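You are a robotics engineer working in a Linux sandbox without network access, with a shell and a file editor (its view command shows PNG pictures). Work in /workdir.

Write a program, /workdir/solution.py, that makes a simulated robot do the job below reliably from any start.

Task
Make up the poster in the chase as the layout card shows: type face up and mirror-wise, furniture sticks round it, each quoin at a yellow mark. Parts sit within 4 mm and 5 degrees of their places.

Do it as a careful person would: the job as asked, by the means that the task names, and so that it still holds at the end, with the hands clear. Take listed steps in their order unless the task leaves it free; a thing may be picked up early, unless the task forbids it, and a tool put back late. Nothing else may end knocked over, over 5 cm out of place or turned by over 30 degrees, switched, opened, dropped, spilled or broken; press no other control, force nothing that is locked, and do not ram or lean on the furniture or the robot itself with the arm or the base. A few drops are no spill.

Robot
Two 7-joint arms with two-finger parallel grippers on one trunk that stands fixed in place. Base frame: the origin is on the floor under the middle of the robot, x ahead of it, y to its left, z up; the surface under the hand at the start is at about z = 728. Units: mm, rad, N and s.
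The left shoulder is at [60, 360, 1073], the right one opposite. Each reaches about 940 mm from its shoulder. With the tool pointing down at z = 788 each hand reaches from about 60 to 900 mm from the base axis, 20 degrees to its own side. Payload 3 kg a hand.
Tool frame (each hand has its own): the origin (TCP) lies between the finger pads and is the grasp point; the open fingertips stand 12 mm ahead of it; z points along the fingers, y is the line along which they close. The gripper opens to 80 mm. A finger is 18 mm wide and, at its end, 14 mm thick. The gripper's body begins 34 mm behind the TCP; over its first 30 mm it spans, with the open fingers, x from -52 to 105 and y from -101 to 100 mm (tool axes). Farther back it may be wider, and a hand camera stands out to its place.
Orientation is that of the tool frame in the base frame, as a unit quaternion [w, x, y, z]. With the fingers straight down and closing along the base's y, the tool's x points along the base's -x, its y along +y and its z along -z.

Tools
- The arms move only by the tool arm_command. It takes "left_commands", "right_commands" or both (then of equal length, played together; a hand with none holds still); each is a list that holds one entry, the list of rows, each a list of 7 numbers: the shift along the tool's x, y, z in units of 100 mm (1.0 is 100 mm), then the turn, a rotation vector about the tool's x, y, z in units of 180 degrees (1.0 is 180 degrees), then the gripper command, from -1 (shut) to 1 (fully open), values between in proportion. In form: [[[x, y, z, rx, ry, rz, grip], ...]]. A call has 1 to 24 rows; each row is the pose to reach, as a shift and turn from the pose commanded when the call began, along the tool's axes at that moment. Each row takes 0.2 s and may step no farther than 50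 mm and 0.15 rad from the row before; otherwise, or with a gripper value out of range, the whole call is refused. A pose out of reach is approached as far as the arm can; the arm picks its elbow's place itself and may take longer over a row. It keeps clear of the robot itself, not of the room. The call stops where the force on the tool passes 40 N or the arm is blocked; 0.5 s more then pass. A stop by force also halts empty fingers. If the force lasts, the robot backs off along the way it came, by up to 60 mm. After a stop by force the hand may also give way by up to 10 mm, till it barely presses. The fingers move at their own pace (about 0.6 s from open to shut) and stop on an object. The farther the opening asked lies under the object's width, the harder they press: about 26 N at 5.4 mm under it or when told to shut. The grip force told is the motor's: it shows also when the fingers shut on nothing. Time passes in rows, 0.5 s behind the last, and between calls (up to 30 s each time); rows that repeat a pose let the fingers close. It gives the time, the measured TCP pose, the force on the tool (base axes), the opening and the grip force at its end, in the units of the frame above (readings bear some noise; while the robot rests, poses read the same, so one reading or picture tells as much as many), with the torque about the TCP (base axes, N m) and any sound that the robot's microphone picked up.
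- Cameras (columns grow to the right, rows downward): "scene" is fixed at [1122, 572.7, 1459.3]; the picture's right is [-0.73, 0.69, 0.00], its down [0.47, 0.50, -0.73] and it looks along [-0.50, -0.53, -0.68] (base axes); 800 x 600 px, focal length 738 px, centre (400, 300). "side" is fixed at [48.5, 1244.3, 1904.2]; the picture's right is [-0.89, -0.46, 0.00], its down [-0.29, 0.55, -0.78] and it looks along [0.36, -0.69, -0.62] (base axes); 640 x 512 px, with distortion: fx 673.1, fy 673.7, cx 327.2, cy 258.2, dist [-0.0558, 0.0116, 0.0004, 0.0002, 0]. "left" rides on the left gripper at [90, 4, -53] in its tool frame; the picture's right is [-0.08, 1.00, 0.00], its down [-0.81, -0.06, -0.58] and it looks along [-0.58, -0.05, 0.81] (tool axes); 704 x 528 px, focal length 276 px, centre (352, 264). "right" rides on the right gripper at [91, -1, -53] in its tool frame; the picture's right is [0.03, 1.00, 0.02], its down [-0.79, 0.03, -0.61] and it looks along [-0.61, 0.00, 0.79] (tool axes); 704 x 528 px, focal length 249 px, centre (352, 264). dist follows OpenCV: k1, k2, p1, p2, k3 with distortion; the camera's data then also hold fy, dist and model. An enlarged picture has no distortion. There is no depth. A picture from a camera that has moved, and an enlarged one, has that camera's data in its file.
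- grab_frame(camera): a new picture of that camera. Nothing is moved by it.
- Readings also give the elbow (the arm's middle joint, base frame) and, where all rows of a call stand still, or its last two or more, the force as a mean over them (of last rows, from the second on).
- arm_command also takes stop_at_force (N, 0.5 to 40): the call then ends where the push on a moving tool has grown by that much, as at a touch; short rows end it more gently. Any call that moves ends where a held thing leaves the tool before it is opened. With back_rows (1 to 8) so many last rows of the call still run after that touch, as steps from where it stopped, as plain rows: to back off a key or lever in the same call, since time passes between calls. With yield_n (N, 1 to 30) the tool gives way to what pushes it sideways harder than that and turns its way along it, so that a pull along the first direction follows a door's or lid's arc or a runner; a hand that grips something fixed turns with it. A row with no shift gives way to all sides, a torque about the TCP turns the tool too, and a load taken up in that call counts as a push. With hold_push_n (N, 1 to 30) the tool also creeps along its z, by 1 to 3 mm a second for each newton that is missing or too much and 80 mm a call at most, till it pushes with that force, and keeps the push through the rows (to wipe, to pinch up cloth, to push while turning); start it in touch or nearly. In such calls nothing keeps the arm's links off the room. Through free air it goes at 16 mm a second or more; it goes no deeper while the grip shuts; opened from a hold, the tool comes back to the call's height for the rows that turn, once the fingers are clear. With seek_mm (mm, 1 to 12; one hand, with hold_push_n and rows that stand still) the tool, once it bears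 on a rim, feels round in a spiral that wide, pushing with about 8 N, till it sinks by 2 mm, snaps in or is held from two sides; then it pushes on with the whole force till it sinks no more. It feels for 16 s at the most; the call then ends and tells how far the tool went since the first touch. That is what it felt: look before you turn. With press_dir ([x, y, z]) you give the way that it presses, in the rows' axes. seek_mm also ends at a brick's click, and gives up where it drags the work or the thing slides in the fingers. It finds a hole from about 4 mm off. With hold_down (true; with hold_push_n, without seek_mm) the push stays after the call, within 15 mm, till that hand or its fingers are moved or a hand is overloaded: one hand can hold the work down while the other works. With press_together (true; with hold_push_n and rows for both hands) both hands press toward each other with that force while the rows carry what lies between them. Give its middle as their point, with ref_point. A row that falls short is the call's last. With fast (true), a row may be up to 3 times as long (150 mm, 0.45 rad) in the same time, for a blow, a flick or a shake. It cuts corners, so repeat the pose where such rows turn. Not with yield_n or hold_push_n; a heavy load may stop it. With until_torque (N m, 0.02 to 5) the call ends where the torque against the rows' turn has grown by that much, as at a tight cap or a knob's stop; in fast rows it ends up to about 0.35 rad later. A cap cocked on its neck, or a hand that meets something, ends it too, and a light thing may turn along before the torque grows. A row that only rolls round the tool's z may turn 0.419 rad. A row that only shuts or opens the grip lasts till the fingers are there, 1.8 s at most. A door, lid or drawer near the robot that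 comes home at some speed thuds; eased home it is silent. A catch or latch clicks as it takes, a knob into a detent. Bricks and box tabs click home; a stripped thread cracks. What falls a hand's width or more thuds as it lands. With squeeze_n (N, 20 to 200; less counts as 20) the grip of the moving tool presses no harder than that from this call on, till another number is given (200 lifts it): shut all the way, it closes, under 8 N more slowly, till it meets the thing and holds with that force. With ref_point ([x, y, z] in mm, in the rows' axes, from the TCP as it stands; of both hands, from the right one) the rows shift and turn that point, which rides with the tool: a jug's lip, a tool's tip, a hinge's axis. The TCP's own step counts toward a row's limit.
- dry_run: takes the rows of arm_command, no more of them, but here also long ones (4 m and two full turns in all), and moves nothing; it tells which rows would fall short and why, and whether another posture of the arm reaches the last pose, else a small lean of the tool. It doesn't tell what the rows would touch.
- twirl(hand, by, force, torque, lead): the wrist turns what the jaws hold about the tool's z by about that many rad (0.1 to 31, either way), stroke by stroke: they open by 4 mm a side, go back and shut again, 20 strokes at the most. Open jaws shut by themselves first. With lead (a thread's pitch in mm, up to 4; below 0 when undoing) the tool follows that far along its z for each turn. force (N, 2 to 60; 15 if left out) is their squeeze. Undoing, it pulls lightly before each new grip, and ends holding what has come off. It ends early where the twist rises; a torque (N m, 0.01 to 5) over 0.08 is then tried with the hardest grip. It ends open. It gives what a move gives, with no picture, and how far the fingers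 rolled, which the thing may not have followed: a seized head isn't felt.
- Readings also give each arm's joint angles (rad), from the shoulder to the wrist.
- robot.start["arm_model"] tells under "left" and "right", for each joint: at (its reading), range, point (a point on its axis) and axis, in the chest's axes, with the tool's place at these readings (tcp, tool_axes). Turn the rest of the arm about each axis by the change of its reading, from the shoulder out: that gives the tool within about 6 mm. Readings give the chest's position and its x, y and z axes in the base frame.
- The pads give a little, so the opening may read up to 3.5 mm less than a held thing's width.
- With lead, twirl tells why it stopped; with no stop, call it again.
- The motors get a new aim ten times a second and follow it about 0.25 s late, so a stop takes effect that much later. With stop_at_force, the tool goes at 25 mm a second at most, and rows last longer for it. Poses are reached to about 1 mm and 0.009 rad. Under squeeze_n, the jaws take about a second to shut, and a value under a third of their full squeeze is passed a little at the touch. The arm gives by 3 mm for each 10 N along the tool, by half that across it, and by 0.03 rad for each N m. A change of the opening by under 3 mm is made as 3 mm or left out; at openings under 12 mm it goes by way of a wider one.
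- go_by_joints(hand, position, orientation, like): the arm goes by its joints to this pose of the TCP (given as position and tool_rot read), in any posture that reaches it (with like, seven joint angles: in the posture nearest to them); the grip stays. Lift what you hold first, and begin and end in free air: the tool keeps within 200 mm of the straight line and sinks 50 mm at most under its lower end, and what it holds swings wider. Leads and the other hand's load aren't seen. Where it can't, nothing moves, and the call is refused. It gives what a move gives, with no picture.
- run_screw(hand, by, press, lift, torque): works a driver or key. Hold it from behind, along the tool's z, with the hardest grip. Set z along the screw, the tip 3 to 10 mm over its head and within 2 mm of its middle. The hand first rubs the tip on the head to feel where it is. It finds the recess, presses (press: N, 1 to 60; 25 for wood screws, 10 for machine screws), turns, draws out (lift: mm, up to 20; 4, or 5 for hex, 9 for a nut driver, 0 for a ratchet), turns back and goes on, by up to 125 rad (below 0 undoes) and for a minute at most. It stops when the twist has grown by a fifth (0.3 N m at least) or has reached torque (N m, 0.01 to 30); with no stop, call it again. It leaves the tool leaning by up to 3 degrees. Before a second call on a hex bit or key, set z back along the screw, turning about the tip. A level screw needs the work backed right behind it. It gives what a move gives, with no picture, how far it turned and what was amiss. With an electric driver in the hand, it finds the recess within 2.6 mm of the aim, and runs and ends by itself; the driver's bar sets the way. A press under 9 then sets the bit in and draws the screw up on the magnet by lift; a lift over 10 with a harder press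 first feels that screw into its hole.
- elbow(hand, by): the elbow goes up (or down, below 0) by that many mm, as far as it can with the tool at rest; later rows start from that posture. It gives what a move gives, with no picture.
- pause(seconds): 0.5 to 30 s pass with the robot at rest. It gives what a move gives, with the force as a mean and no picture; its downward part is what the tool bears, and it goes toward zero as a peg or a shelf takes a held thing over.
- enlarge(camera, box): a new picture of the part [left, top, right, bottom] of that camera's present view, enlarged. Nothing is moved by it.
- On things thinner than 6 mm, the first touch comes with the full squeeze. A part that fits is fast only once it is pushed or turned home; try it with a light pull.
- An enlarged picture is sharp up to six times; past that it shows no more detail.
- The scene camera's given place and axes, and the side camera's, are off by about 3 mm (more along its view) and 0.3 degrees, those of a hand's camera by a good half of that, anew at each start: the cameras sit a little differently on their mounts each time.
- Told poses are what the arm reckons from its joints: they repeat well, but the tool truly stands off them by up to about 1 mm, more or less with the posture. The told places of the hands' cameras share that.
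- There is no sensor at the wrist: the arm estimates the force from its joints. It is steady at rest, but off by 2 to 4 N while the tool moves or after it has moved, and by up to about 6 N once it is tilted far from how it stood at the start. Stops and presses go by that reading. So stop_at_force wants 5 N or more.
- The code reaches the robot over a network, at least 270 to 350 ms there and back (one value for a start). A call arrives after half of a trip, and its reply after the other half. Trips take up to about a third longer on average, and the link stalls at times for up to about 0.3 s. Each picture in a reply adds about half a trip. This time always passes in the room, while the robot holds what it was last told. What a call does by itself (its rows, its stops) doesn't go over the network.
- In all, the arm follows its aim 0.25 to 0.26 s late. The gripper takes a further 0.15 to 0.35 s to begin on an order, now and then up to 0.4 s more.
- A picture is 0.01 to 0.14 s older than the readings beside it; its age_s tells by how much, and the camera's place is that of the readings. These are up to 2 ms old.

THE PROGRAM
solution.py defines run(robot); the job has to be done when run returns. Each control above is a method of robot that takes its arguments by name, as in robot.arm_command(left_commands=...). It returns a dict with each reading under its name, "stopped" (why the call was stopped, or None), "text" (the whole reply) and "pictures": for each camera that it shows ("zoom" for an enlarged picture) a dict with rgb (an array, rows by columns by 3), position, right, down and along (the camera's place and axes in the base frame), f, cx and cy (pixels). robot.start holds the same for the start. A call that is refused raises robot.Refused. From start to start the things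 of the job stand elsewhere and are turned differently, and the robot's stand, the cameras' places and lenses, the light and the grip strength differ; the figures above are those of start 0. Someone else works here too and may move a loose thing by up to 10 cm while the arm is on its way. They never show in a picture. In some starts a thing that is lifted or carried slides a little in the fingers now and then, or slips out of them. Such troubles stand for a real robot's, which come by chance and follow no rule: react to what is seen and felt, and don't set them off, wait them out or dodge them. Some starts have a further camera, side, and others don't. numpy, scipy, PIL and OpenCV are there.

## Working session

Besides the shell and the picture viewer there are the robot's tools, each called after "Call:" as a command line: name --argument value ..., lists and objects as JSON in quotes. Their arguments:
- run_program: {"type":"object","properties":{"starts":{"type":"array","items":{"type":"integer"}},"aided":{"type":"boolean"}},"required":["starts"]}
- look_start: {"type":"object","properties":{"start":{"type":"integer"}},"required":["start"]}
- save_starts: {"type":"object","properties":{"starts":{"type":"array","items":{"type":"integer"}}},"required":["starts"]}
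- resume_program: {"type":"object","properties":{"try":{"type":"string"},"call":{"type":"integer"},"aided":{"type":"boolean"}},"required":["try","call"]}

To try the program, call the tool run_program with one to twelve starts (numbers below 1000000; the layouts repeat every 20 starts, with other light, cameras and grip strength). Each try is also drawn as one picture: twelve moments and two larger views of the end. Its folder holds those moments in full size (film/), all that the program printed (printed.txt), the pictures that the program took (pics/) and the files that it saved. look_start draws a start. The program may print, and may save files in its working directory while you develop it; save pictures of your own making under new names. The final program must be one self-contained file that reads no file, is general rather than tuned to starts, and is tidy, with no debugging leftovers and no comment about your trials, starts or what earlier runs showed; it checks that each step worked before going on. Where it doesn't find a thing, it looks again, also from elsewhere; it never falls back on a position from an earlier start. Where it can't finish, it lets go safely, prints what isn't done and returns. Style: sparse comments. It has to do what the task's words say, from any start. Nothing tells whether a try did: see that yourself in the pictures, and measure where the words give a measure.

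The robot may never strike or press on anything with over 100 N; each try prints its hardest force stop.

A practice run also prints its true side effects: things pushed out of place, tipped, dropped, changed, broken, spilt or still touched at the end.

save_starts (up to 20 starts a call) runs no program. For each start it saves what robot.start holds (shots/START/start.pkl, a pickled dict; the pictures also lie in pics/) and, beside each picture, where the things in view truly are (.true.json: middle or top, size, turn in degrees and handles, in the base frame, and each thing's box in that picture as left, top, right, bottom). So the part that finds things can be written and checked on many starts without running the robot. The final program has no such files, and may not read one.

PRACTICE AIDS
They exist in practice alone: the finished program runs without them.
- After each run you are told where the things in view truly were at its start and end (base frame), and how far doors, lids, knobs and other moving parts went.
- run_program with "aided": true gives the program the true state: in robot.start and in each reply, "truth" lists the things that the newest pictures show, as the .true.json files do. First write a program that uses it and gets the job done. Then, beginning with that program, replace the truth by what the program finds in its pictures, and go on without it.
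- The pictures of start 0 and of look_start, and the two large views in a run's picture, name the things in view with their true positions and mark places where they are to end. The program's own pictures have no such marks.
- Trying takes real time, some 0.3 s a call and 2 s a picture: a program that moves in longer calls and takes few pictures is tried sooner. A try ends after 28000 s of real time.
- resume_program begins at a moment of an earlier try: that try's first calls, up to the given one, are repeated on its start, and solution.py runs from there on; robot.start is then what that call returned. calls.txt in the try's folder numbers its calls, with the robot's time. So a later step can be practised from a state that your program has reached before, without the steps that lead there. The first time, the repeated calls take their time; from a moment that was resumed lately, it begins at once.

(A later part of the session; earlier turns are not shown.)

Call:
run_program --starts '[2215,105,113,106,119,26610]' --aided true

```text
start 2215: the program ran to its end; ended at 1232 s after 589 calls; force stops 0; side effects: fm quoin2 is still touched; picture: runs/033_start2215/film.png
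truly, at the start (base frame, mm): wide furniture stick middle [811.0, -91.0, 733.0], turned 123.0 degrees; wide furniture stick middle [558.0, -122.0, 733.0], turned 88.0 degrees; poster letter t middle [464.0, 310.0, 736.0], turned -162.0 degrees; poster letter n middle [643.0, 335.0, 736.0], turned 173.0 degrees; poster letter i middle [563.0, 309.0, 736.0], turned -84.0 degrees; poster letter r middle [506.0, 392.0, 736.0], turned 90.0 degrees; poster letter p middle [704.0, 508.0, 736.0], turned 152.0 degrees; star ornament middle [462.0, 476.0, 736.0], turned -101.0 degrees; poster letter e middle [404.0, 303.0, 736.0], turned -167.0 degrees; poster letter l middle [444.0, 173.0, 736.0], turned -178.0 degrees; poster letter a middle [400.0, 474.0, 736.0], turned 68.0 degrees; poster letter s middle [533.0, -246.0, 736.0], turned -54.0 degrees; thick brass rule middle [472.0, -100.0, 736.0], turned 74.0 degrees; narrow furniture stick middle [715.0, -130.0, 733.0], turned 96.0 degrees; narrow furniture stick middle [624.0, -129.0, 733.0], turned 110.0 degrees; poster quoin middle [416.0, 39.0, 733.0], turned 119.0 degrees
truly, at the end (base frame, mm): wide furniture stick middle [677.0, 144.0, 739.0], turned -77.0 degrees; wide furniture stick middle [602.0, 209.0, 739.0], turned -167.0 degrees; poster letter t middle [634.0, 191.0, 742.0], turned -77.0 degrees; poster letter n middle [641.0, 161.0, 742.0], turned -77.0 degrees; poster letter i middle [646.0, 137.0, 742.0], turned -77.0 degrees; poster letter r middle [651.0, 114.0, 742.0], turned -77.0 degrees; poster letter p middle [658.0, 84.0, 742.0], turned -77.0 degrees; star ornament middle [587.0, 183.0, 742.0], turned -77.0 degrees; poster letter e middle [592.0, 158.0, 742.0], turned -77.0 degrees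; poster letter l middle [598.0, 132.0, 742.0], turned -77.0 degrees; poster letter a middle [604.0, 103.0, 742.0], turned -77.0 degrees; poster letter s middle [611.0, 73.0, 742.0], turned -77.0 degrees; thick brass rule middle [623.0, 132.0, 742.0], turned 103.0 degrees; narrow furniture stick middle [634.0, 56.0, 739.0], turned 13.0 degrees; narrow furniture stick middle [572.0, 121.0, 739.0], turned -77.0 degrees; poster quoin middle [558.0, 117.0, 739.0], turned -77.0 degrees
Not done: foot quoin, right quoin

start 105: the program ran to its end; ended at 1129 s after 519 calls; force stops 0; side effects: none; picture: runs/033_start105/film.png
truly, at the start (base frame, mm): wide furniture stick middle [612.0, -258.0, 738.0], turned 110.0 degrees; wide furniture stick middle [563.0, -309.0, 738.0], turned 91.0 degrees; poster letter t middle [640.0, 208.0, 742.0], turned 76.0 degrees; poster letter n middle [783.0, 262.0, 742.0], turned -41.0 degrees; poster letter i middle [521.0, 266.0, 742.0], turned 86.0 degrees; poster letter r middle [602.0, 288.0, 742.0], turned 32.0 degrees; poster letter p middle [750.0, 178.0, 742.0], turned -2.0 degrees; star ornament middle [442.0, -241.0, 742.0], turned 20.0 degrees; poster letter e middle [519.0, 422.0, 742.0], turned -126.0 degrees; poster letter l middle [438.0, 326.0, 742.0], turned 114.0 degrees; poster letter a middle [452.0, -164.0, 742.0], turned 66.0 degrees; poster letter s middle [436.0, 234.0, 742.0], turned -92.0 degrees; thick brass rule middle [770.0, 1.0, 742.0], turned -62.0 degrees; narrow furniture stick middle [755.0, -164.0, 738.0], turned 90.0 degrees; narrow furniture stick middle [691.0, -256.0, 738.0], turned 82.0 degrees; poster quoin middle [488.0, 358.0, 739.0], turned 159.0 degrees
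truly, at the end (base frame, mm): wide furniture stick middle [658.0, -5.0, 744.0], turned -76.0 degrees; wide furniture stick middle [581.0, 58.0, 744.0], turned -166.0 degrees; poster letter t middle [614.0, 41.0, 748.0], turned -76.0 degrees; poster letter n middle [621.0, 11.0, 748.0], turned -76.0 degrees; poster letter i middle [627.0, -13.0, 748.0], turned 104.0 degrees; poster letter r middle [633.0, -36.0, 748.0], turned -76.0 degrees; poster letter p middle [640.0, -66.0, 748.0], turned -76.0 degrees; star ornament middle [567.0, 32.0, 748.0], turned -76.0 degrees; poster letter e middle [573.0, 7.0, 748.0], turned -76.0 degrees; poster letter l middle [579.0, -19.0, 748.0], turned -76.0 degrees; poster letter a middle [586.0, -48.0, 748.0], turned -76.0 degrees; poster letter s middle [594.0, -78.0, 748.0], turned -76.0 degrees; thick brass rule middle [604.0, -19.0, 748.0], turned -76.0 degrees; narrow furniture stick middle [617.0, -94.0, 744.0], turned 14.0 degrees; narrow furniture stick middle [554.0, -31.0, 744.0], turned 104.0 degrees; poster quoin middle [536.0, -21.0, 744.0], turned -76.0 degrees
Not done: foot quoin, right quoin

start 113: the program ran to its end; ended at 1186 s after 561 calls; force stops 0; side effects: none; picture: runs/033_start113/film.png
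truly, at the start (base frame, mm): wide furniture stick middle [733.0, -202.0, 737.0], turned -84.0 degrees; wide furniture stick middle [553.0, -229.0, 737.0], turned -95.0 degrees; poster letter t middle [797.0, 164.0, 740.0], turned -46.0 degrees; poster letter n middle [708.0, 430.0, 740.0], turned -83.0 degrees; poster letter i middle [812.0, 253.0, 740.0], turned 1.0 degrees; poster letter r middle [509.0, -333.0, 740.0], turned 83.0 degrees; poster letter p middle [669.0, 319.0, 740.0], turned 136.0 degrees; star ornament middle [504.0, 298.0, 740.0], turned -61.0 degrees; poster letter e middle [603.0, 204.0, 740.0], turned 78.0 degrees; poster letter l middle [576.0, 339.0, 740.0], turned 101.0 degrees; poster letter a middle [725.0, 276.0, 740.0], turned 150.0 degrees; poster letter s middle [509.0, 116.0, 740.0], turned 105.0 degrees; thick brass rule middle [474.0, -176.0, 740.0], turned -75.0 degrees; narrow furniture stick middle [686.0, -253.0, 737.0], turned -92.0 degrees; narrow furniture stick middle [610.0, -189.0, 737.0], turned -97.0 degrees; poster quoin middle [474.0, -29.0, 737.0], turned -101.0 degrees
truly, at the end (base frame, mm): wide furniture stick middle [740.0, 65.0, 743.0], turned -74.0 degrees; wide furniture stick middle [660.0, 125.0, 743.0], turned 16.0 degrees; poster letter t middle [694.0, 109.0, 746.0], turned -74.0 degrees; poster letter n middle [702.0, 79.0, 746.0], turned -74.0 degrees; poster letter i middle [709.0, 56.0, 746.0], turned 106.0 degrees; poster letter r middle [716.0, 33.0, 746.0], turned -74.0 degrees; poster letter p middle [725.0, 4.0, 746.0], turned -74.0 degrees; star ornament middle [647.0, 98.0, 746.0], turned -74.0 degrees; poster letter e middle [654.0, 73.0, 746.0], turned -74.0 degrees; poster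 letter l middle [662.0, 48.0, 746.0], turned -74.0 degrees; poster letter a middle [670.0, 20.0, 746.0], turned -74.0 degrees; poster letter s middle [679.0, -10.0, 746.0], turned -74.0 degrees; thick brass rule middle [686.0, 50.0, 746.0], turned -74.0 degrees; narrow furniture stick middle [702.0, -25.0, 743.0], turned -164.0 degrees; narrow furniture stick middle [637.0, 35.0, 743.0], turned -73.0 degrees; poster quoin middle [623.0, 29.0, 743.0], turned -73.0 degrees
Not done: foot quoin, right quoin

start 106: the program ran to its end; ended at 1150 s after 534 calls; force stops 0; side effects: fm quoin1 is still touched; picture: runs/033_start106/film.png
truly, at the start (base frame, mm): wide furniture stick middle [701.0, -196.0, 728.0], turned -80.0 degrees; wide furniture stick middle [591.0, -245.0, 728.0], turned -88.0 degrees; poster letter t middle [559.0, 223.0, 732.0], turned -60.0 degrees; poster letter n middle [541.0, 423.0, 732.0], turned 96.0 degrees; poster letter i middle [776.0, 260.0, 732.0], turned -94.0 degrees; poster letter r middle [850.0, 292.0, 732.0], turned -162.0 degrees; poster letter p middle [680.0, 324.0, 732.0], turned 87.0 degrees; star ornament middle [635.0, 427.0, 732.0], turned -146.0 degrees; poster letter e middle [630.0, 203.0, 732.0], turned 0.0 degrees; poster letter l middle [432.0, 197.0, 732.0], turned -13.0 degrees; poster letter a middle [690.0, 229.0, 732.0], turned -132.0 degrees; poster letter s middle [406.0, -218.0, 732.0], turned -34.0 degrees; thick brass rule middle [496.0, -179.0, 732.0], turned 92.0 degrees; narrow furniture stick middle [551.0, -193.0, 728.0], turned -98.0 degrees; narrow furniture stick middle [633.0, -168.0, 728.0], turned 101.0 degrees; poster quoin middle [387.0, -49.0, 729.0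], turned -136.0 degrees
truly, at the end (base frame, mm): wide furniture stick middle [650.0, 37.0, 734.0], turned -94.0 degrees; wide furniture stick middle [597.0, 121.0, 734.0], turned -4.0 degrees; poster letter t middle [623.0, 94.0, 738.0], turned -94.0 degrees; poster letter n middle [621.0, 63.0, 738.0], turned -94.0 degrees; poster letter i middle [619.0, 38.0, 738.0], turned 86.0 degrees; poster letter r middle [617.0, 15.0, 738.0], turned -94.0 degrees; poster letter p middle [615.0, -15.0, 738.0], turned -94.0 degrees; star ornament middle [575.0, 100.0, 738.0], turned -94.0 degrees; poster letter e middle [573.0, 74.0, 738.0], turned -94.0 degrees; poster letter l middle [572.0, 48.0, 738.0], turned -94.0 degrees; poster letter a middle [569.0, 19.0, 738.0], turned -94.0 degrees; poster letter s middle [567.0, -12.0, 738.0], turned -94.0 degrees; thick brass rule middle [595.0, 41.0, 738.0], turned -94.0 degrees; narrow furniture stick middle [544.0, 44.0, 734.0], turned -94.0 degrees; narrow furniture stick middle [584.0, -35.0, 734.0], turned -4.0 degrees; poster quoin middle [613.0, 490.0, 989.0], turned -90.0 degrees
Not done: foot quoin, right quoin

start 119: the program ran to its end; ended at 1173 s after 549 calls; force stops 1, the hardest at 40 N; side effects: none; picture: runs/033_start119/film.png
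truly, at the start (base frame, mm): wide furniture stick middle [506.0, -236.0, 743.0], turned -91.0 degrees; wide furniture stick middle [636.0, -299.0, 743.0], turned -98.0 degrees; poster letter t middle [610.0, 205.0, 747.0], turned 110.0 degrees; poster letter n middle [667.0, 342.0, 747.0], turned -129.0 degrees; poster letter i middle [421.0, -280.0, 747.0], turned -3.0 degrees; poster letter r middle [523.0, 340.0, 747.0], turned 90.0 degrees; poster letter p middle [449.0, 351.0, 747.0], turned -106.0 degrees; star ornament middle [448.0, -88.0, 747.0], turned 62.0 degrees; poster letter e middle [651.0, 151.0, 747.0], turned 96.0 degrees; poster letter l middle [730.0, 202.0, 747.0], turned -30.0 degrees; poster letter a middle [497.0, 169.0, 747.0], turned 75.0 degrees; poster letter s middle [559.0, 263.0, 747.0], turned 26.0 degrees; thick brass rule middle [587.0, -292.0, 747.0], turned -109.0 degrees; narrow furniture stick middle [545.0, -297.0, 743.0], turned -105.0 degrees; narrow furniture stick middle [690.0, -325.0, 743.0], turned -77.0 degrees; poster quoin middle [468.0, 242.0, 743.0], turned 66.0 degrees
truly, at the end (base frame, mm): wide furniture stick middle [520.0, 79.0, 749.0], turned -152.0 degrees; wide furniture stick middle [609.0, 36.0, 749.0], turned 118.0 degrees; poster letter t middle [556.0, 70.0, 753.0], turned -62.0 degrees; poster letter n middle [570.0, 43.0, 753.0], turned -62.0 degrees; poster letter i middle [582.0, 21.0, 753.0], turned 118.0 degrees; poster letter r middle [593.0, 0.0, 753.0], turned -62.0 degrees; poster letter p middle [607.0, -27.0, 753.0], turned -62.0 degrees; star ornament middle [512.0, 50.0, 753.0], turned -62.0 degrees; poster letter e middle [524.0, 27.0, 753.0], turned -62.0 degrees; poster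 letter l middle [536.0, 4.0, 753.0], turned -62.0 degrees; poster letter a middle [550.0, -22.0, 753.0], turned -62.0 degrees; poster letter s middle [564.0, -50.0, 753.0], turned -62.0 degrees; thick brass rule middle [560.0, 10.0, 753.0], turned -62.0 degrees; narrow furniture stick middle [514.0, -14.0, 749.0], turned 118.0 degrees; narrow furniture stick middle [590.0, -60.0, 749.0], turned -152.0 degrees; poster quoin middle [501.0, -21.0, 749.0], turned 118.0 degrees
Not done: foot quoin, right quoin

start 26610: the program ran to its end; ended at 1212 s after 577 calls; force stops 0; side effects: none; picture: runs/033_start26610/film.png
truly, at the start (base frame, mm): wide furniture stick middle [734.0, -128.0, 732.0], turned -83.0 degrees; wide furniture stick middle [650.0, -173.0, 732.0], turned -113.0 degrees; poster letter t middle [554.0, -355.0, 736.0], turned 154.0 degrees; poster letter n middle [460.0, 255.0, 736.0], turned -116.0 degrees; poster letter i middle [717.0, 269.0, 736.0], turned 51.0 degrees; poster letter r middle [562.0, 319.0, 736.0], turned 61.0 degrees; poster letter p middle [589.0, 428.0, 736.0], turned -9.0 degrees; star ornament middle [552.0, 247.0, 736.0], turned 68.0 degrees; poster letter e middle [457.0, 315.0, 736.0], turned 2.0 degrees; poster letter l middle [648.0, 202.0, 736.0], turned 65.0 degrees; poster letter a middle [466.0, 459.0, 736.0], turned -11.0 degrees; poster letter s middle [444.0, 25.0, 736.0], turned -13.0 degrees; thick brass rule middle [595.0, -188.0, 736.0], turned -94.0 degrees; narrow furniture stick middle [542.0, -232.0, 732.0], turned -90.0 degrees; narrow furniture stick middle [425.0, -199.0, 732.0], turned -92.0 degrees; poster quoin middle [417.0, -66.0, 733.0], turned -157.0 degrees
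truly, at the end (base frame, mm): wide furniture stick middle [654.0, 43.0, 738.0], turned 87.0 degrees; wide furniture stick middle [599.0, 126.0, 738.0], turned 177.0 degrees; poster letter t middle [626.0, 100.0, 742.0], turned -93.0 degrees; poster letter n middle [624.0, 69.0, 742.0], turned -93.0 degrees; poster letter i middle [623.0, 44.0, 742.0], turned 87.0 degrees; poster letter r middle [621.0, 21.0, 742.0], turned -93.0 degrees; poster letter p middle [620.0, -10.0, 742.0], turned -93.0 degrees; star ornament middle [578.0, 105.0, 742.0], turned -93.0 degrees; poster letter e middle [577.0, 79.0, 742.0], turned -93.0 degrees; poster letter l middle [575.0, 53.0, 742.0], turned -93.0 degrees; poster letter a middle [573.0, 24.0, 742.0], turned -93.0 degrees; poster letter s middle [572.0, -7.0, 742.0], turned -93.0 degrees; thick brass rule middle [599.0, 46.0, 742.0], turned -93.0 degrees; narrow furniture stick middle [589.0, -29.0, 738.0], turned 177.0 degrees; narrow furniture stick middle [547.0, 49.0, 738.0], turned -93.0 degrees; poster quoin middle [574.0, -44.0, 738.0], turned 177.0 degrees
Not done: foot quoin, right quoin
```

```bash
cd /workdir && ls dev tmp runs | head -150 && wc -l dev/p*.py && cat dev/p2_vision.py
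```

```text
dev:
base0.py
base1.py
build.py
collect.py
ds.py
ed.py
hook.py
log.py
p0_geometry.py
p1_things.py
p2_vision.py
p3_arm.py
p4_bench.py
p5_plan.py
p6_job.py
vis.py
x_quoins.py

runs:
002_start8
003_start8
004_start8
005_start8
006_start0
006_start1
006_start10
006_start11
006_start12
006_start2
006_start3
006_start4
006_start5
006_start6
006_start7
006_start9
007_start0
007_start1
007_start2
008_start2
009_start0
009_start1
009_start3
009_start4
010_start1
010_start4
010_start5
010_start6
010_start7
010_start8
011_start6
011_start7
012_start4
012_start6
013_start4
013_start6
014_start10
014_start11
014_start2
014_start9
015_start10
015_start13
015_start14
015_start15
015_start16
015_start17
015_start18
015_start19
016_start15
016_start16
016_start22
016_start23
016_start29
016_start31
016_start32
016_start34
017_start20
017_start21
017_start23
017_start26
017_start29
017_start30
017_start32
017_start35
018_start10
018_start11
018_start16
018_start2
019_start41
019_start44
019_start47
019_start53
020_start53
021_start62
021_start63
021_start64
021_start65
021_start67
021_start68
021_start71
021_start73
021_start74
021_start76
021_start77
021_start78
022_start64
022_start65
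022_start78
023_start64
023_start65
023_start78
024_start64
025_start64
026_start66
026_start67
026_start68
026_start69
026_start70
026_start75
026_start77
026_start78
027_start77
027_start80
027_start81
027_start82
027_start83
027_start84
027_start85
027_start86
027_start89
027_start92
027_start95
027_start99
028_start100
028_start101
028_start102
028_start103
028_start104
028_start105
028_start106
028_start107
028_start108
028_start109
028_start110
028_start111
029_start112
029_start113
029_start114
029_start115
029_start116
  122 dev/p0_geometry.py
  186 dev/p1_things.py
  270 dev/p2_vision.py
  167 dev/p3_arm.py
  219 dev/p4_bench.py
  271 dev/p5_plan.py
  507 dev/p6_job.py
 1742 total
# ---------------------------------------------------------------- vision

BINS = 12


class View:
    """A picture with its camera, and the boxes (the hand) that stand before it."""

    def __init__(self, rgb, camera, f, centre, screens=(), grey=(1, 1, 1)):
        self.rgb, self.camera, self.f, self.centre = rgb, camera, f, np.array(centre, float)
        self.screens, self.grey = list(screens), grey
        self.extent = np.array(rgb.shape[1::-1])
        r, g, b = cv2.split(cv2.GaussianBlur(rgb.astype(np.float32), (0, 0), 0.7))
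        mean = (r + g + b) / 3
        light = cv2.blur(mean, (21, 21)) + 20
        self.edges = np.zeros((*mean.shape, 2), np.float32)
        for channel in (mean, 1.5 * (r - g), 1.2 * ((r + g) / 2 - b)):
            dx, dy = (cv2.Scharr(channel, -1, i, 1 - i, scale=1 / 32) / light for i in (1, 0))
            self.edges += np.dstack([dx * dx - dy * dy, 2 * dx * dy])

    def project(self, points):
        local = (points - self.camera.p) @ self.camera.R
        return self.centre + self.f * local[..., :2] / np.maximum(local[..., 2:], 1)

    def shows(self, pixels):
        return ((pixels > 2) & (pixels < self.extent - 3)).all(-1)

    def on_level(self, pixels, z):
        flat = (np.asarray(pixels, float) - self.centre) / self.f
        way = flat @ self.camera.R[:, :2].T + self.camera.R[:, 2]
        return self.camera.p + way * (z - self.camera.p[2]) / np.minimum(way[..., 2:], -1e-3)

    def colours(self, points):
        return sample(self.rgb, self.project(points)[None])[0].astype(float)

    def warm(self, points):
        """Whether the points may show wood or brass, rather than steel or the bench."""
        colours = self.colours(points)
        r, g, b = (colours / self.grey).T
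        return (r - b > 0.022 * (r + g + b)) | (colours[:, 0] > 245)

    def open_to(self, points, screens=()):
        free = self.shows(self.project(points))
        for box in [*self.screens, *screens]:
            free &= ~box.hides(points, self.camera.p)
        return free

    def plan(self, low, high, z, pitch):
        """The same picture from a camera that looks straight down, at `pitch` mm a pixel on level z."""
        size = tuple(int(n) for n in np.subtract(high, low) / pitch)
        columns, rows = np.meshgrid(low[0] + pitch * np.arange(size[0]), high[1] - pitch * np.arange(size[1]))
        pixels = self.project(np.dstack([columns, rows, np.full_like(rows, z)]))
        eye = self.camera.p
        shrink = pitch * self.f / norm(eye - [*np.add(low, high) / 2, z])
        rgb = sample(cv2.GaussianBlur(self.rgb, (0, 0), max(0.3, 0.35 * shrink)), pixels)
        view = View(rgb, Pose(eye, np.diag([1, -1, -1])), (eye[2] - z) / pitch,
                    [(eye[0] - low[0]) / pitch, (high[1] - eye[1]) / pitch])
        view.edges[~self.shows(pixels)] = 0
        return view

    def responses(self):
        """For each of BINS directions, how clearly an edge with that normal lies at or beside each pixel."""
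        strength = np.sqrt(norm(self.edges))
        angle = np.arctan2(self.edges[..., 1], self.edges[..., 0]) / 2
        clear = np.clip((strength - 0.012) / 0.04, 0, 1) * np.clip(
            1.6 * strength / (cv2.dilate(strength, np.ones((3, 3))) + 1e-6) - 0.6, 0, 1)
        maps = []
        for k in range(BINS):
            off = np.abs((angle - k * np.pi / BINS + np.pi / 2) % np.pi - np.pi / 2)
            exact = (clear * np.clip(2 - off / 0.22, 0, 1)).astype(np.float32)
            maps.append((100 * np.maximum(exact, 0.75 * cv2.dilate(exact, np.ones((3, 3))))).astype(np.uint16))
        return maps


def sample(image, pixels):
    pixels = np.clip(pixels, -5, 5000).astype(np.float32)
    return cv2.remap(image, pixels, None, cv2.INTER_LINEAR, borderMode=cv2.BORDER_REPLICATE)


def visible_edges(shape, pose, view, screens=()):
    """The edge points that the view shows: places, pixels, picture normals, and weights."""
    points = pose(shape.points)
    facing = np.einsum("nij,nj->ni", shape.normals @ pose.R.T, unit(view.camera.p - points))
    keep = np.flatnonzero(facing.max(1) > 0.04)
    keep = keep[view.open_to(points[keep], [*screens, *(box.at(pose) for box in shape.screens)])]
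    points = points[keep]
    pixels = view.project(points)
    along = unit(view.project(points + 0.5 * shape.tangents[keep] @ pose.R.T) - pixels)
    crease = (facing[keep].min(1) > 0) & (facing[keep, 0] != facing[keep, 1])
    return points, pixels, along[:, ::-1] * [1, -1], np.where(crease, shape.crease_weights[keep], shape.weights[keep])


def match_edges(shape, pose, view, reach, screens=()):
    """Pairs edge points with picture edges up to `reach` mm away.

    Gives the points, the way in which each is off, how far (mm), how clear the edge is, and mm per pixel.
    """
    points, pixels, normals, share = visible_edges(shape, pose, view, screens)
    if not len(points):
        return points, points, *np.zeros((4, 0))
    local = (points - view.camera.p) @ view.camera.R
    ways = np.c_[normals, -(normals * local[:, :2]).sum(1) / local[:, 2]] @ view.camera.R.T
    pitch = local[:, 2] / view.f / norm(ways)
    span = np.clip(reach / pitch, 1.6, 30)
    steps = np.arange(-np.ceil(span.max()) - 1, np.ceil(span.max()) + 2)
    field = sample(view.edges, pixels[:, None] + steps[:, None] * normals[:, None])
    across = np.einsum("nkc,nc->nk", field, np.c_[normals[:, 0] ** 2 - normals[:, 1] ** 2, 2 * normals.prod(1)])
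    strength = np.sqrt(np.maximum(across, 0))
    before, here, after = strength[:, :-2], strength[:, 1:-1], strength[:, 2:]
    aligned = np.clip((across / (norm(field) + 1e-12) - 0.6) / 0.3, 0, 1)[:, 1:-1]
    clear = (here >= before) * (here > after) * aligned * here ** 2 / (here ** 2 + 0.016 ** 2)
    off = steps[1:-1] + np.clip(0.5 * (after - before) / np.maximum(2 * here - before - after, 1e-9), -1, 1)
    merit = clear * here ** 0.3 * np.maximum(1 - (off / span[:, None]) ** 2, 0)
    pick = np.arange(len(points)), merit.argmax(1)
    return points, unit(ways), off[pick] * pitch, clear[pick] * (merit[pick] > 0), pitch, share


def edge_terms(shape, pose, view, reach, screens=()):
    points, ways, off, clear, pitch, share = match_edges(shape, pose, view, reach, screens)
    weight = share * clear / (1 + (2.5 * off / np.maximum(reach, 1.6 * pitch)) ** 2) / (0.5 ** 2 + pitch ** 2)
    return points, ways, off, weight


def support(shape, pose, views, screens=(), slack=0.45):
    """How much of the shape's edges the views confirm (0 to 1)."""
    found, expected = 0.0, 4.0
    for view in views:
        _, _, off, clear, pitch, share = match_edges(shape, pose, view, 2.2 * slack, screens)
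        found += (share * clear * np.clip(2 - np.abs(off) / np.hypot(slack, 0.6 * pitch), 0, 1)).sum()
        expected += share.sum()
    return found / expected


def nut_seen(quoin, views, screens):
    """1 if a quoin's nut shows where this pose puts it, -1 if it does not, 0 where no view tells."""
    points, votes = quoin(NUT_AND_STEEL), 0
    for view in views:
        if unit(view.camera.p - points[0]) @ quoin.R[:, 2] > 0.2 and view.open_to(points, screens).all():
            colours = view.colours(points) + 1
            nut, steel = (colours[:, 2] / colours.sum(1)).reshape(2, 4).mean(1)
            LOG("nut", steel - nut, level=4)  #DBG
            votes += np.clip((steel - nut - 0.02) / 0.01, -1, 1)
    return np.clip(votes, -1, 1)


FLAT = (20, 20, 0.6, 0.002, 0.002, 0.5)
FREE = (20, 20, 20, 0.5, 0.5, 0.5)


def fit(shape, pose, views, freedom=FLAT, reaches=(3, 2, 1.2, 0.8, 0.8), screens=(), axes=np.eye(3)):
    """Moves the pose till the shape's edges lie on those in the views; `freedom` is its spread along `axes`."""
    start, state = pose, np.zeros(6)
    basis = np.kron(np.eye(2), axes) * freedom
    for reach in reaches:
        normal, pull = np.eye(6), -state
        for view in views:
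            points, ways, off, weight = edge_terms(shape, pose, view, reach, screens)
            rows = np.c_[ways, np.cross(points - pose.p, ways)] @ basis
            normal, pull = normal + rows.T * weight @ rows, pull + rows.T * weight @ off
        state = state + np.linalg.solve(normal, pull)
        pose = start.moved(*np.split(basis @ state, 2))
    return pose


def search(shape, up, view, centre, radius, count):
    """The `count` poses near `centre`, resting at its height with direction `up` on top, that match the view best."""
    flat = np.abs(up).max() > 0.99
    height, pitch, span = np.abs(up) @ shape.size, 1.2, radius + norm(shape.size) / 2 + 12
    plan = view.plan(centre[:2] - span, centre[:2] + span, centre[2] + (height - 1 if flat else 0.7 * height), pitch)
    maps, n, middle = plan.responses(), 2 * int(radius / pitch) + 1, centre + height / 2 * Z
    circle = np.pi if any(np.allclose(turn @ up, up) for turn in shape.symmetries[1:]) else 2 * np.pi
    turns = [rot_z(yaw) @ with_on_top(up)
             for yaw in np.linspace(0, circle, int(circle * norm(shape.size) / 5), endpoint=False)]
    best, which = np.zeros((2, n, n), np.uint16)
    for index, turn in enumerate(turns):
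        points, pixels, normals, _ = visible_edges(shape, Pose(middle, turn), plan)
        used = np.flatnonzero(points[:, 2] > centre[2] + (height - 4 if flat else -1))
        if len(used) < 15:
            continue
        used = used[np.linspace(0, len(used) - 1, 80).astype(int)]
        bins = np.rint(np.arctan2(normals[used, 1], normals[used, 0]) * BINS / np.pi).astype(int) % BINS
        total = np.zeros((n, n), np.uint16)
        for k, (u, v) in zip(bins, np.clip(np.rint(pixels[used]).astype(int) - n // 2, 0, plan.extent - n)):
            total += maps[k][v:v + n, u:u + n]
        which[total > best] = index
        best = np.maximum(best, total)
    shifts = pitch * np.dstack([*np.meshgrid(np.arange(n) - n // 2, n // 2 - np.arange(n)), np.zeros((n, n))])
    found = []
    for _ in range(count):
        peak = np.unravel_index(best.argmax(), best.shape)
        turn = turns[which[peak]]
        found.append((best[peak] / 8000, Pose(middle + shifts[peak], turn)))
        best[(np.abs((shifts - shifts[peak]) @ turn) < 0.4 * shape.size + 1).all(-1)] = 0
    return found


def yellow_spots(view):
    r, g, b = cv2.split(cv2.blur(view.rgb, (3, 3)).astype(np.float32))
    yellow = (g - b > 0.2 * g + 12) & (g > 0.68 * r) & (r > 0.8 * g)
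    _, _, stats, centres = cv2.connectedComponentsWithStats(yellow.astype(np.uint8))
    return centres[(stats[:, 4] > 40) & (stats[:, 4] > 0.45 * stats[:, 2] * stats[:, 3])]


def find_marked(shape, marks, view, level, tilt):
    """Finds a thing that stands at about this level by its two yellow marks; gives its support and pose."""
    spots, levels, freedom = yellow_spots(view), level + np.arange(-21, 22, 3), (20, 20, 10, tilt, tilt, 0.5)
    first, second = (np.array([view.on_level(spots, z + mark[2]) for z in levels]) for mark in marks)
    between = second[:, None] - first[:, :, None]
    misfit = np.abs(norm(between) - norm(marks[1] - marks[0]))
    found = [(0, None)]
    for i, j in np.argwhere(misfit.min(0) < 6):
        k = misfit[:, i, j].argmin()
        turn = rot_z(np.arctan2(*between[k, i, j, 1::-1]) - np.arctan2(*(marks[1] - marks[0])[1::-1]))
        pose = fit(shape, Pose(first[k, i] - turn @ marks[0], turn), [view], freedom, (6, 4, 2.5, 1.5))
        found.append((support(shape, pose, [view], slack=1.2) * view.open_to(pose(shape.points)).mean() ** 0.5, pose))
    return max(found, key=lambda pair: pair[0])


def locate(chase, view):
    """The chase as this view alone shows it. Starting from the marks keeps the fit off the bed's rim."""
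    shifts = [view.on_level(spot, mark[2] + lift) - mark
              for spot in yellow_spots(view) for mark in chase(MARKS) for lift in range(-12, 13, 2)]
    guesses = [fit(CHASE, chase.moved(shift), [view], (20, 20, 20, 0.005, 0.005, 0.5), (5, 4, 3, 2, 1.5))
               for shift in [np.zeros(3)] + shifts if norm(shift) < 35]
    return max(guesses, key=lambda pose: support(CHASE, pose, [view]))


def calibrate(chase, close, far, floor):
    """Fits the chase, known by touch to lie at height `floor`, together with the camera's error on its mount."""
    start, state, views = Pose([*chase.p[:2], floor], chase.R), np.zeros(12), close + far
    spread = np.array([20, 20, 0.2, 0.002, 0.002, 0.5, 1.7, 1.7, 2.2, 0.003, 0.003, 0.003])
    told, unused = [view.camera for view in views], np.zeros((3, 3))
    rows = spread * np.block([[np.eye(3), unused, -view.camera.R, unused] for view in close])
    off = np.concatenate([locate(start, view)(MIDDLE) - start(MIDDLE) for view in close])
    normal, pull = np.eye(12) + 4 * rows.T @ rows, 4 * rows.T @ off
    for reach in (3, 3, 2, 2, 1.5, 1.5, 1.5):
        state = state + np.linalg.solve(normal, pull)
        shift, turn, offset, swing = np.split(state * spread, 4)
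        chase, correction = start.moved(shift, turn), Pose(offset, rot(swing))
        normal, pull = np.eye(12), -state
        for view, camera in zip(views, told):
            view.camera = camera @ correction
            points, ways, off, weight = edge_terms(CHASE, chase, view, reach)
            rows = spread * np.c_[ways, np.cross(points - chase.p, ways), -ways @ view.camera.R,
                                  -np.cross(points - view.camera.p, ways) @ view.camera.R]
            # The arm's own error shifts each view a little; that shift is solved out.
            coupling = rows.T * weight @ ways @ np.linalg.inv(ways.T * weight @ ways + np.eye(3) / 0.2 ** 2)
            reduced = (rows.T - coupling @ ways.T) * weight
            normal, pull = normal + reduced @ rows, pull + reduced @ off
    return chase, correction


def read_card(card, view):
    """The sorts of both lines from left to right as the card draws them, or None where it can't be read."""
    lines, left = [[], []], list(GLYPHS)
    for n, line in enumerate(lines):
        while left and sum(GLYPHS[name][0] for name in line) < MEASURE:
            scores = []
            for name in left:
                drawn = Shape(name, np.ones(3), [], [(Pose(), CARD_SCALE * polygon) for polygon in glyph(name)])
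                pose = card @ DRAWING @ Pose(CARD_SCALE * sort_slot(name, n, line).place.p * [1, 1, 0])
                pose = fit(drawn, pose, [view], (3, 3, 3, 0.002, 0.002, 0.002), (4, 3, 2, 1))
                scores.append(support(drawn, pose, [view], slack=0.7))
            LOG("card", left[np.argmax(scores)], np.sort(scores)[::-1][:2], level=2)  #DBG
            if max(scores) < 0.6:
                return None
            line.append(left.pop(np.argmax(scores)))
    return lines if all(sum(GLYPHS[name][0] for name in line) == MEASURE for line in lines) else None
```

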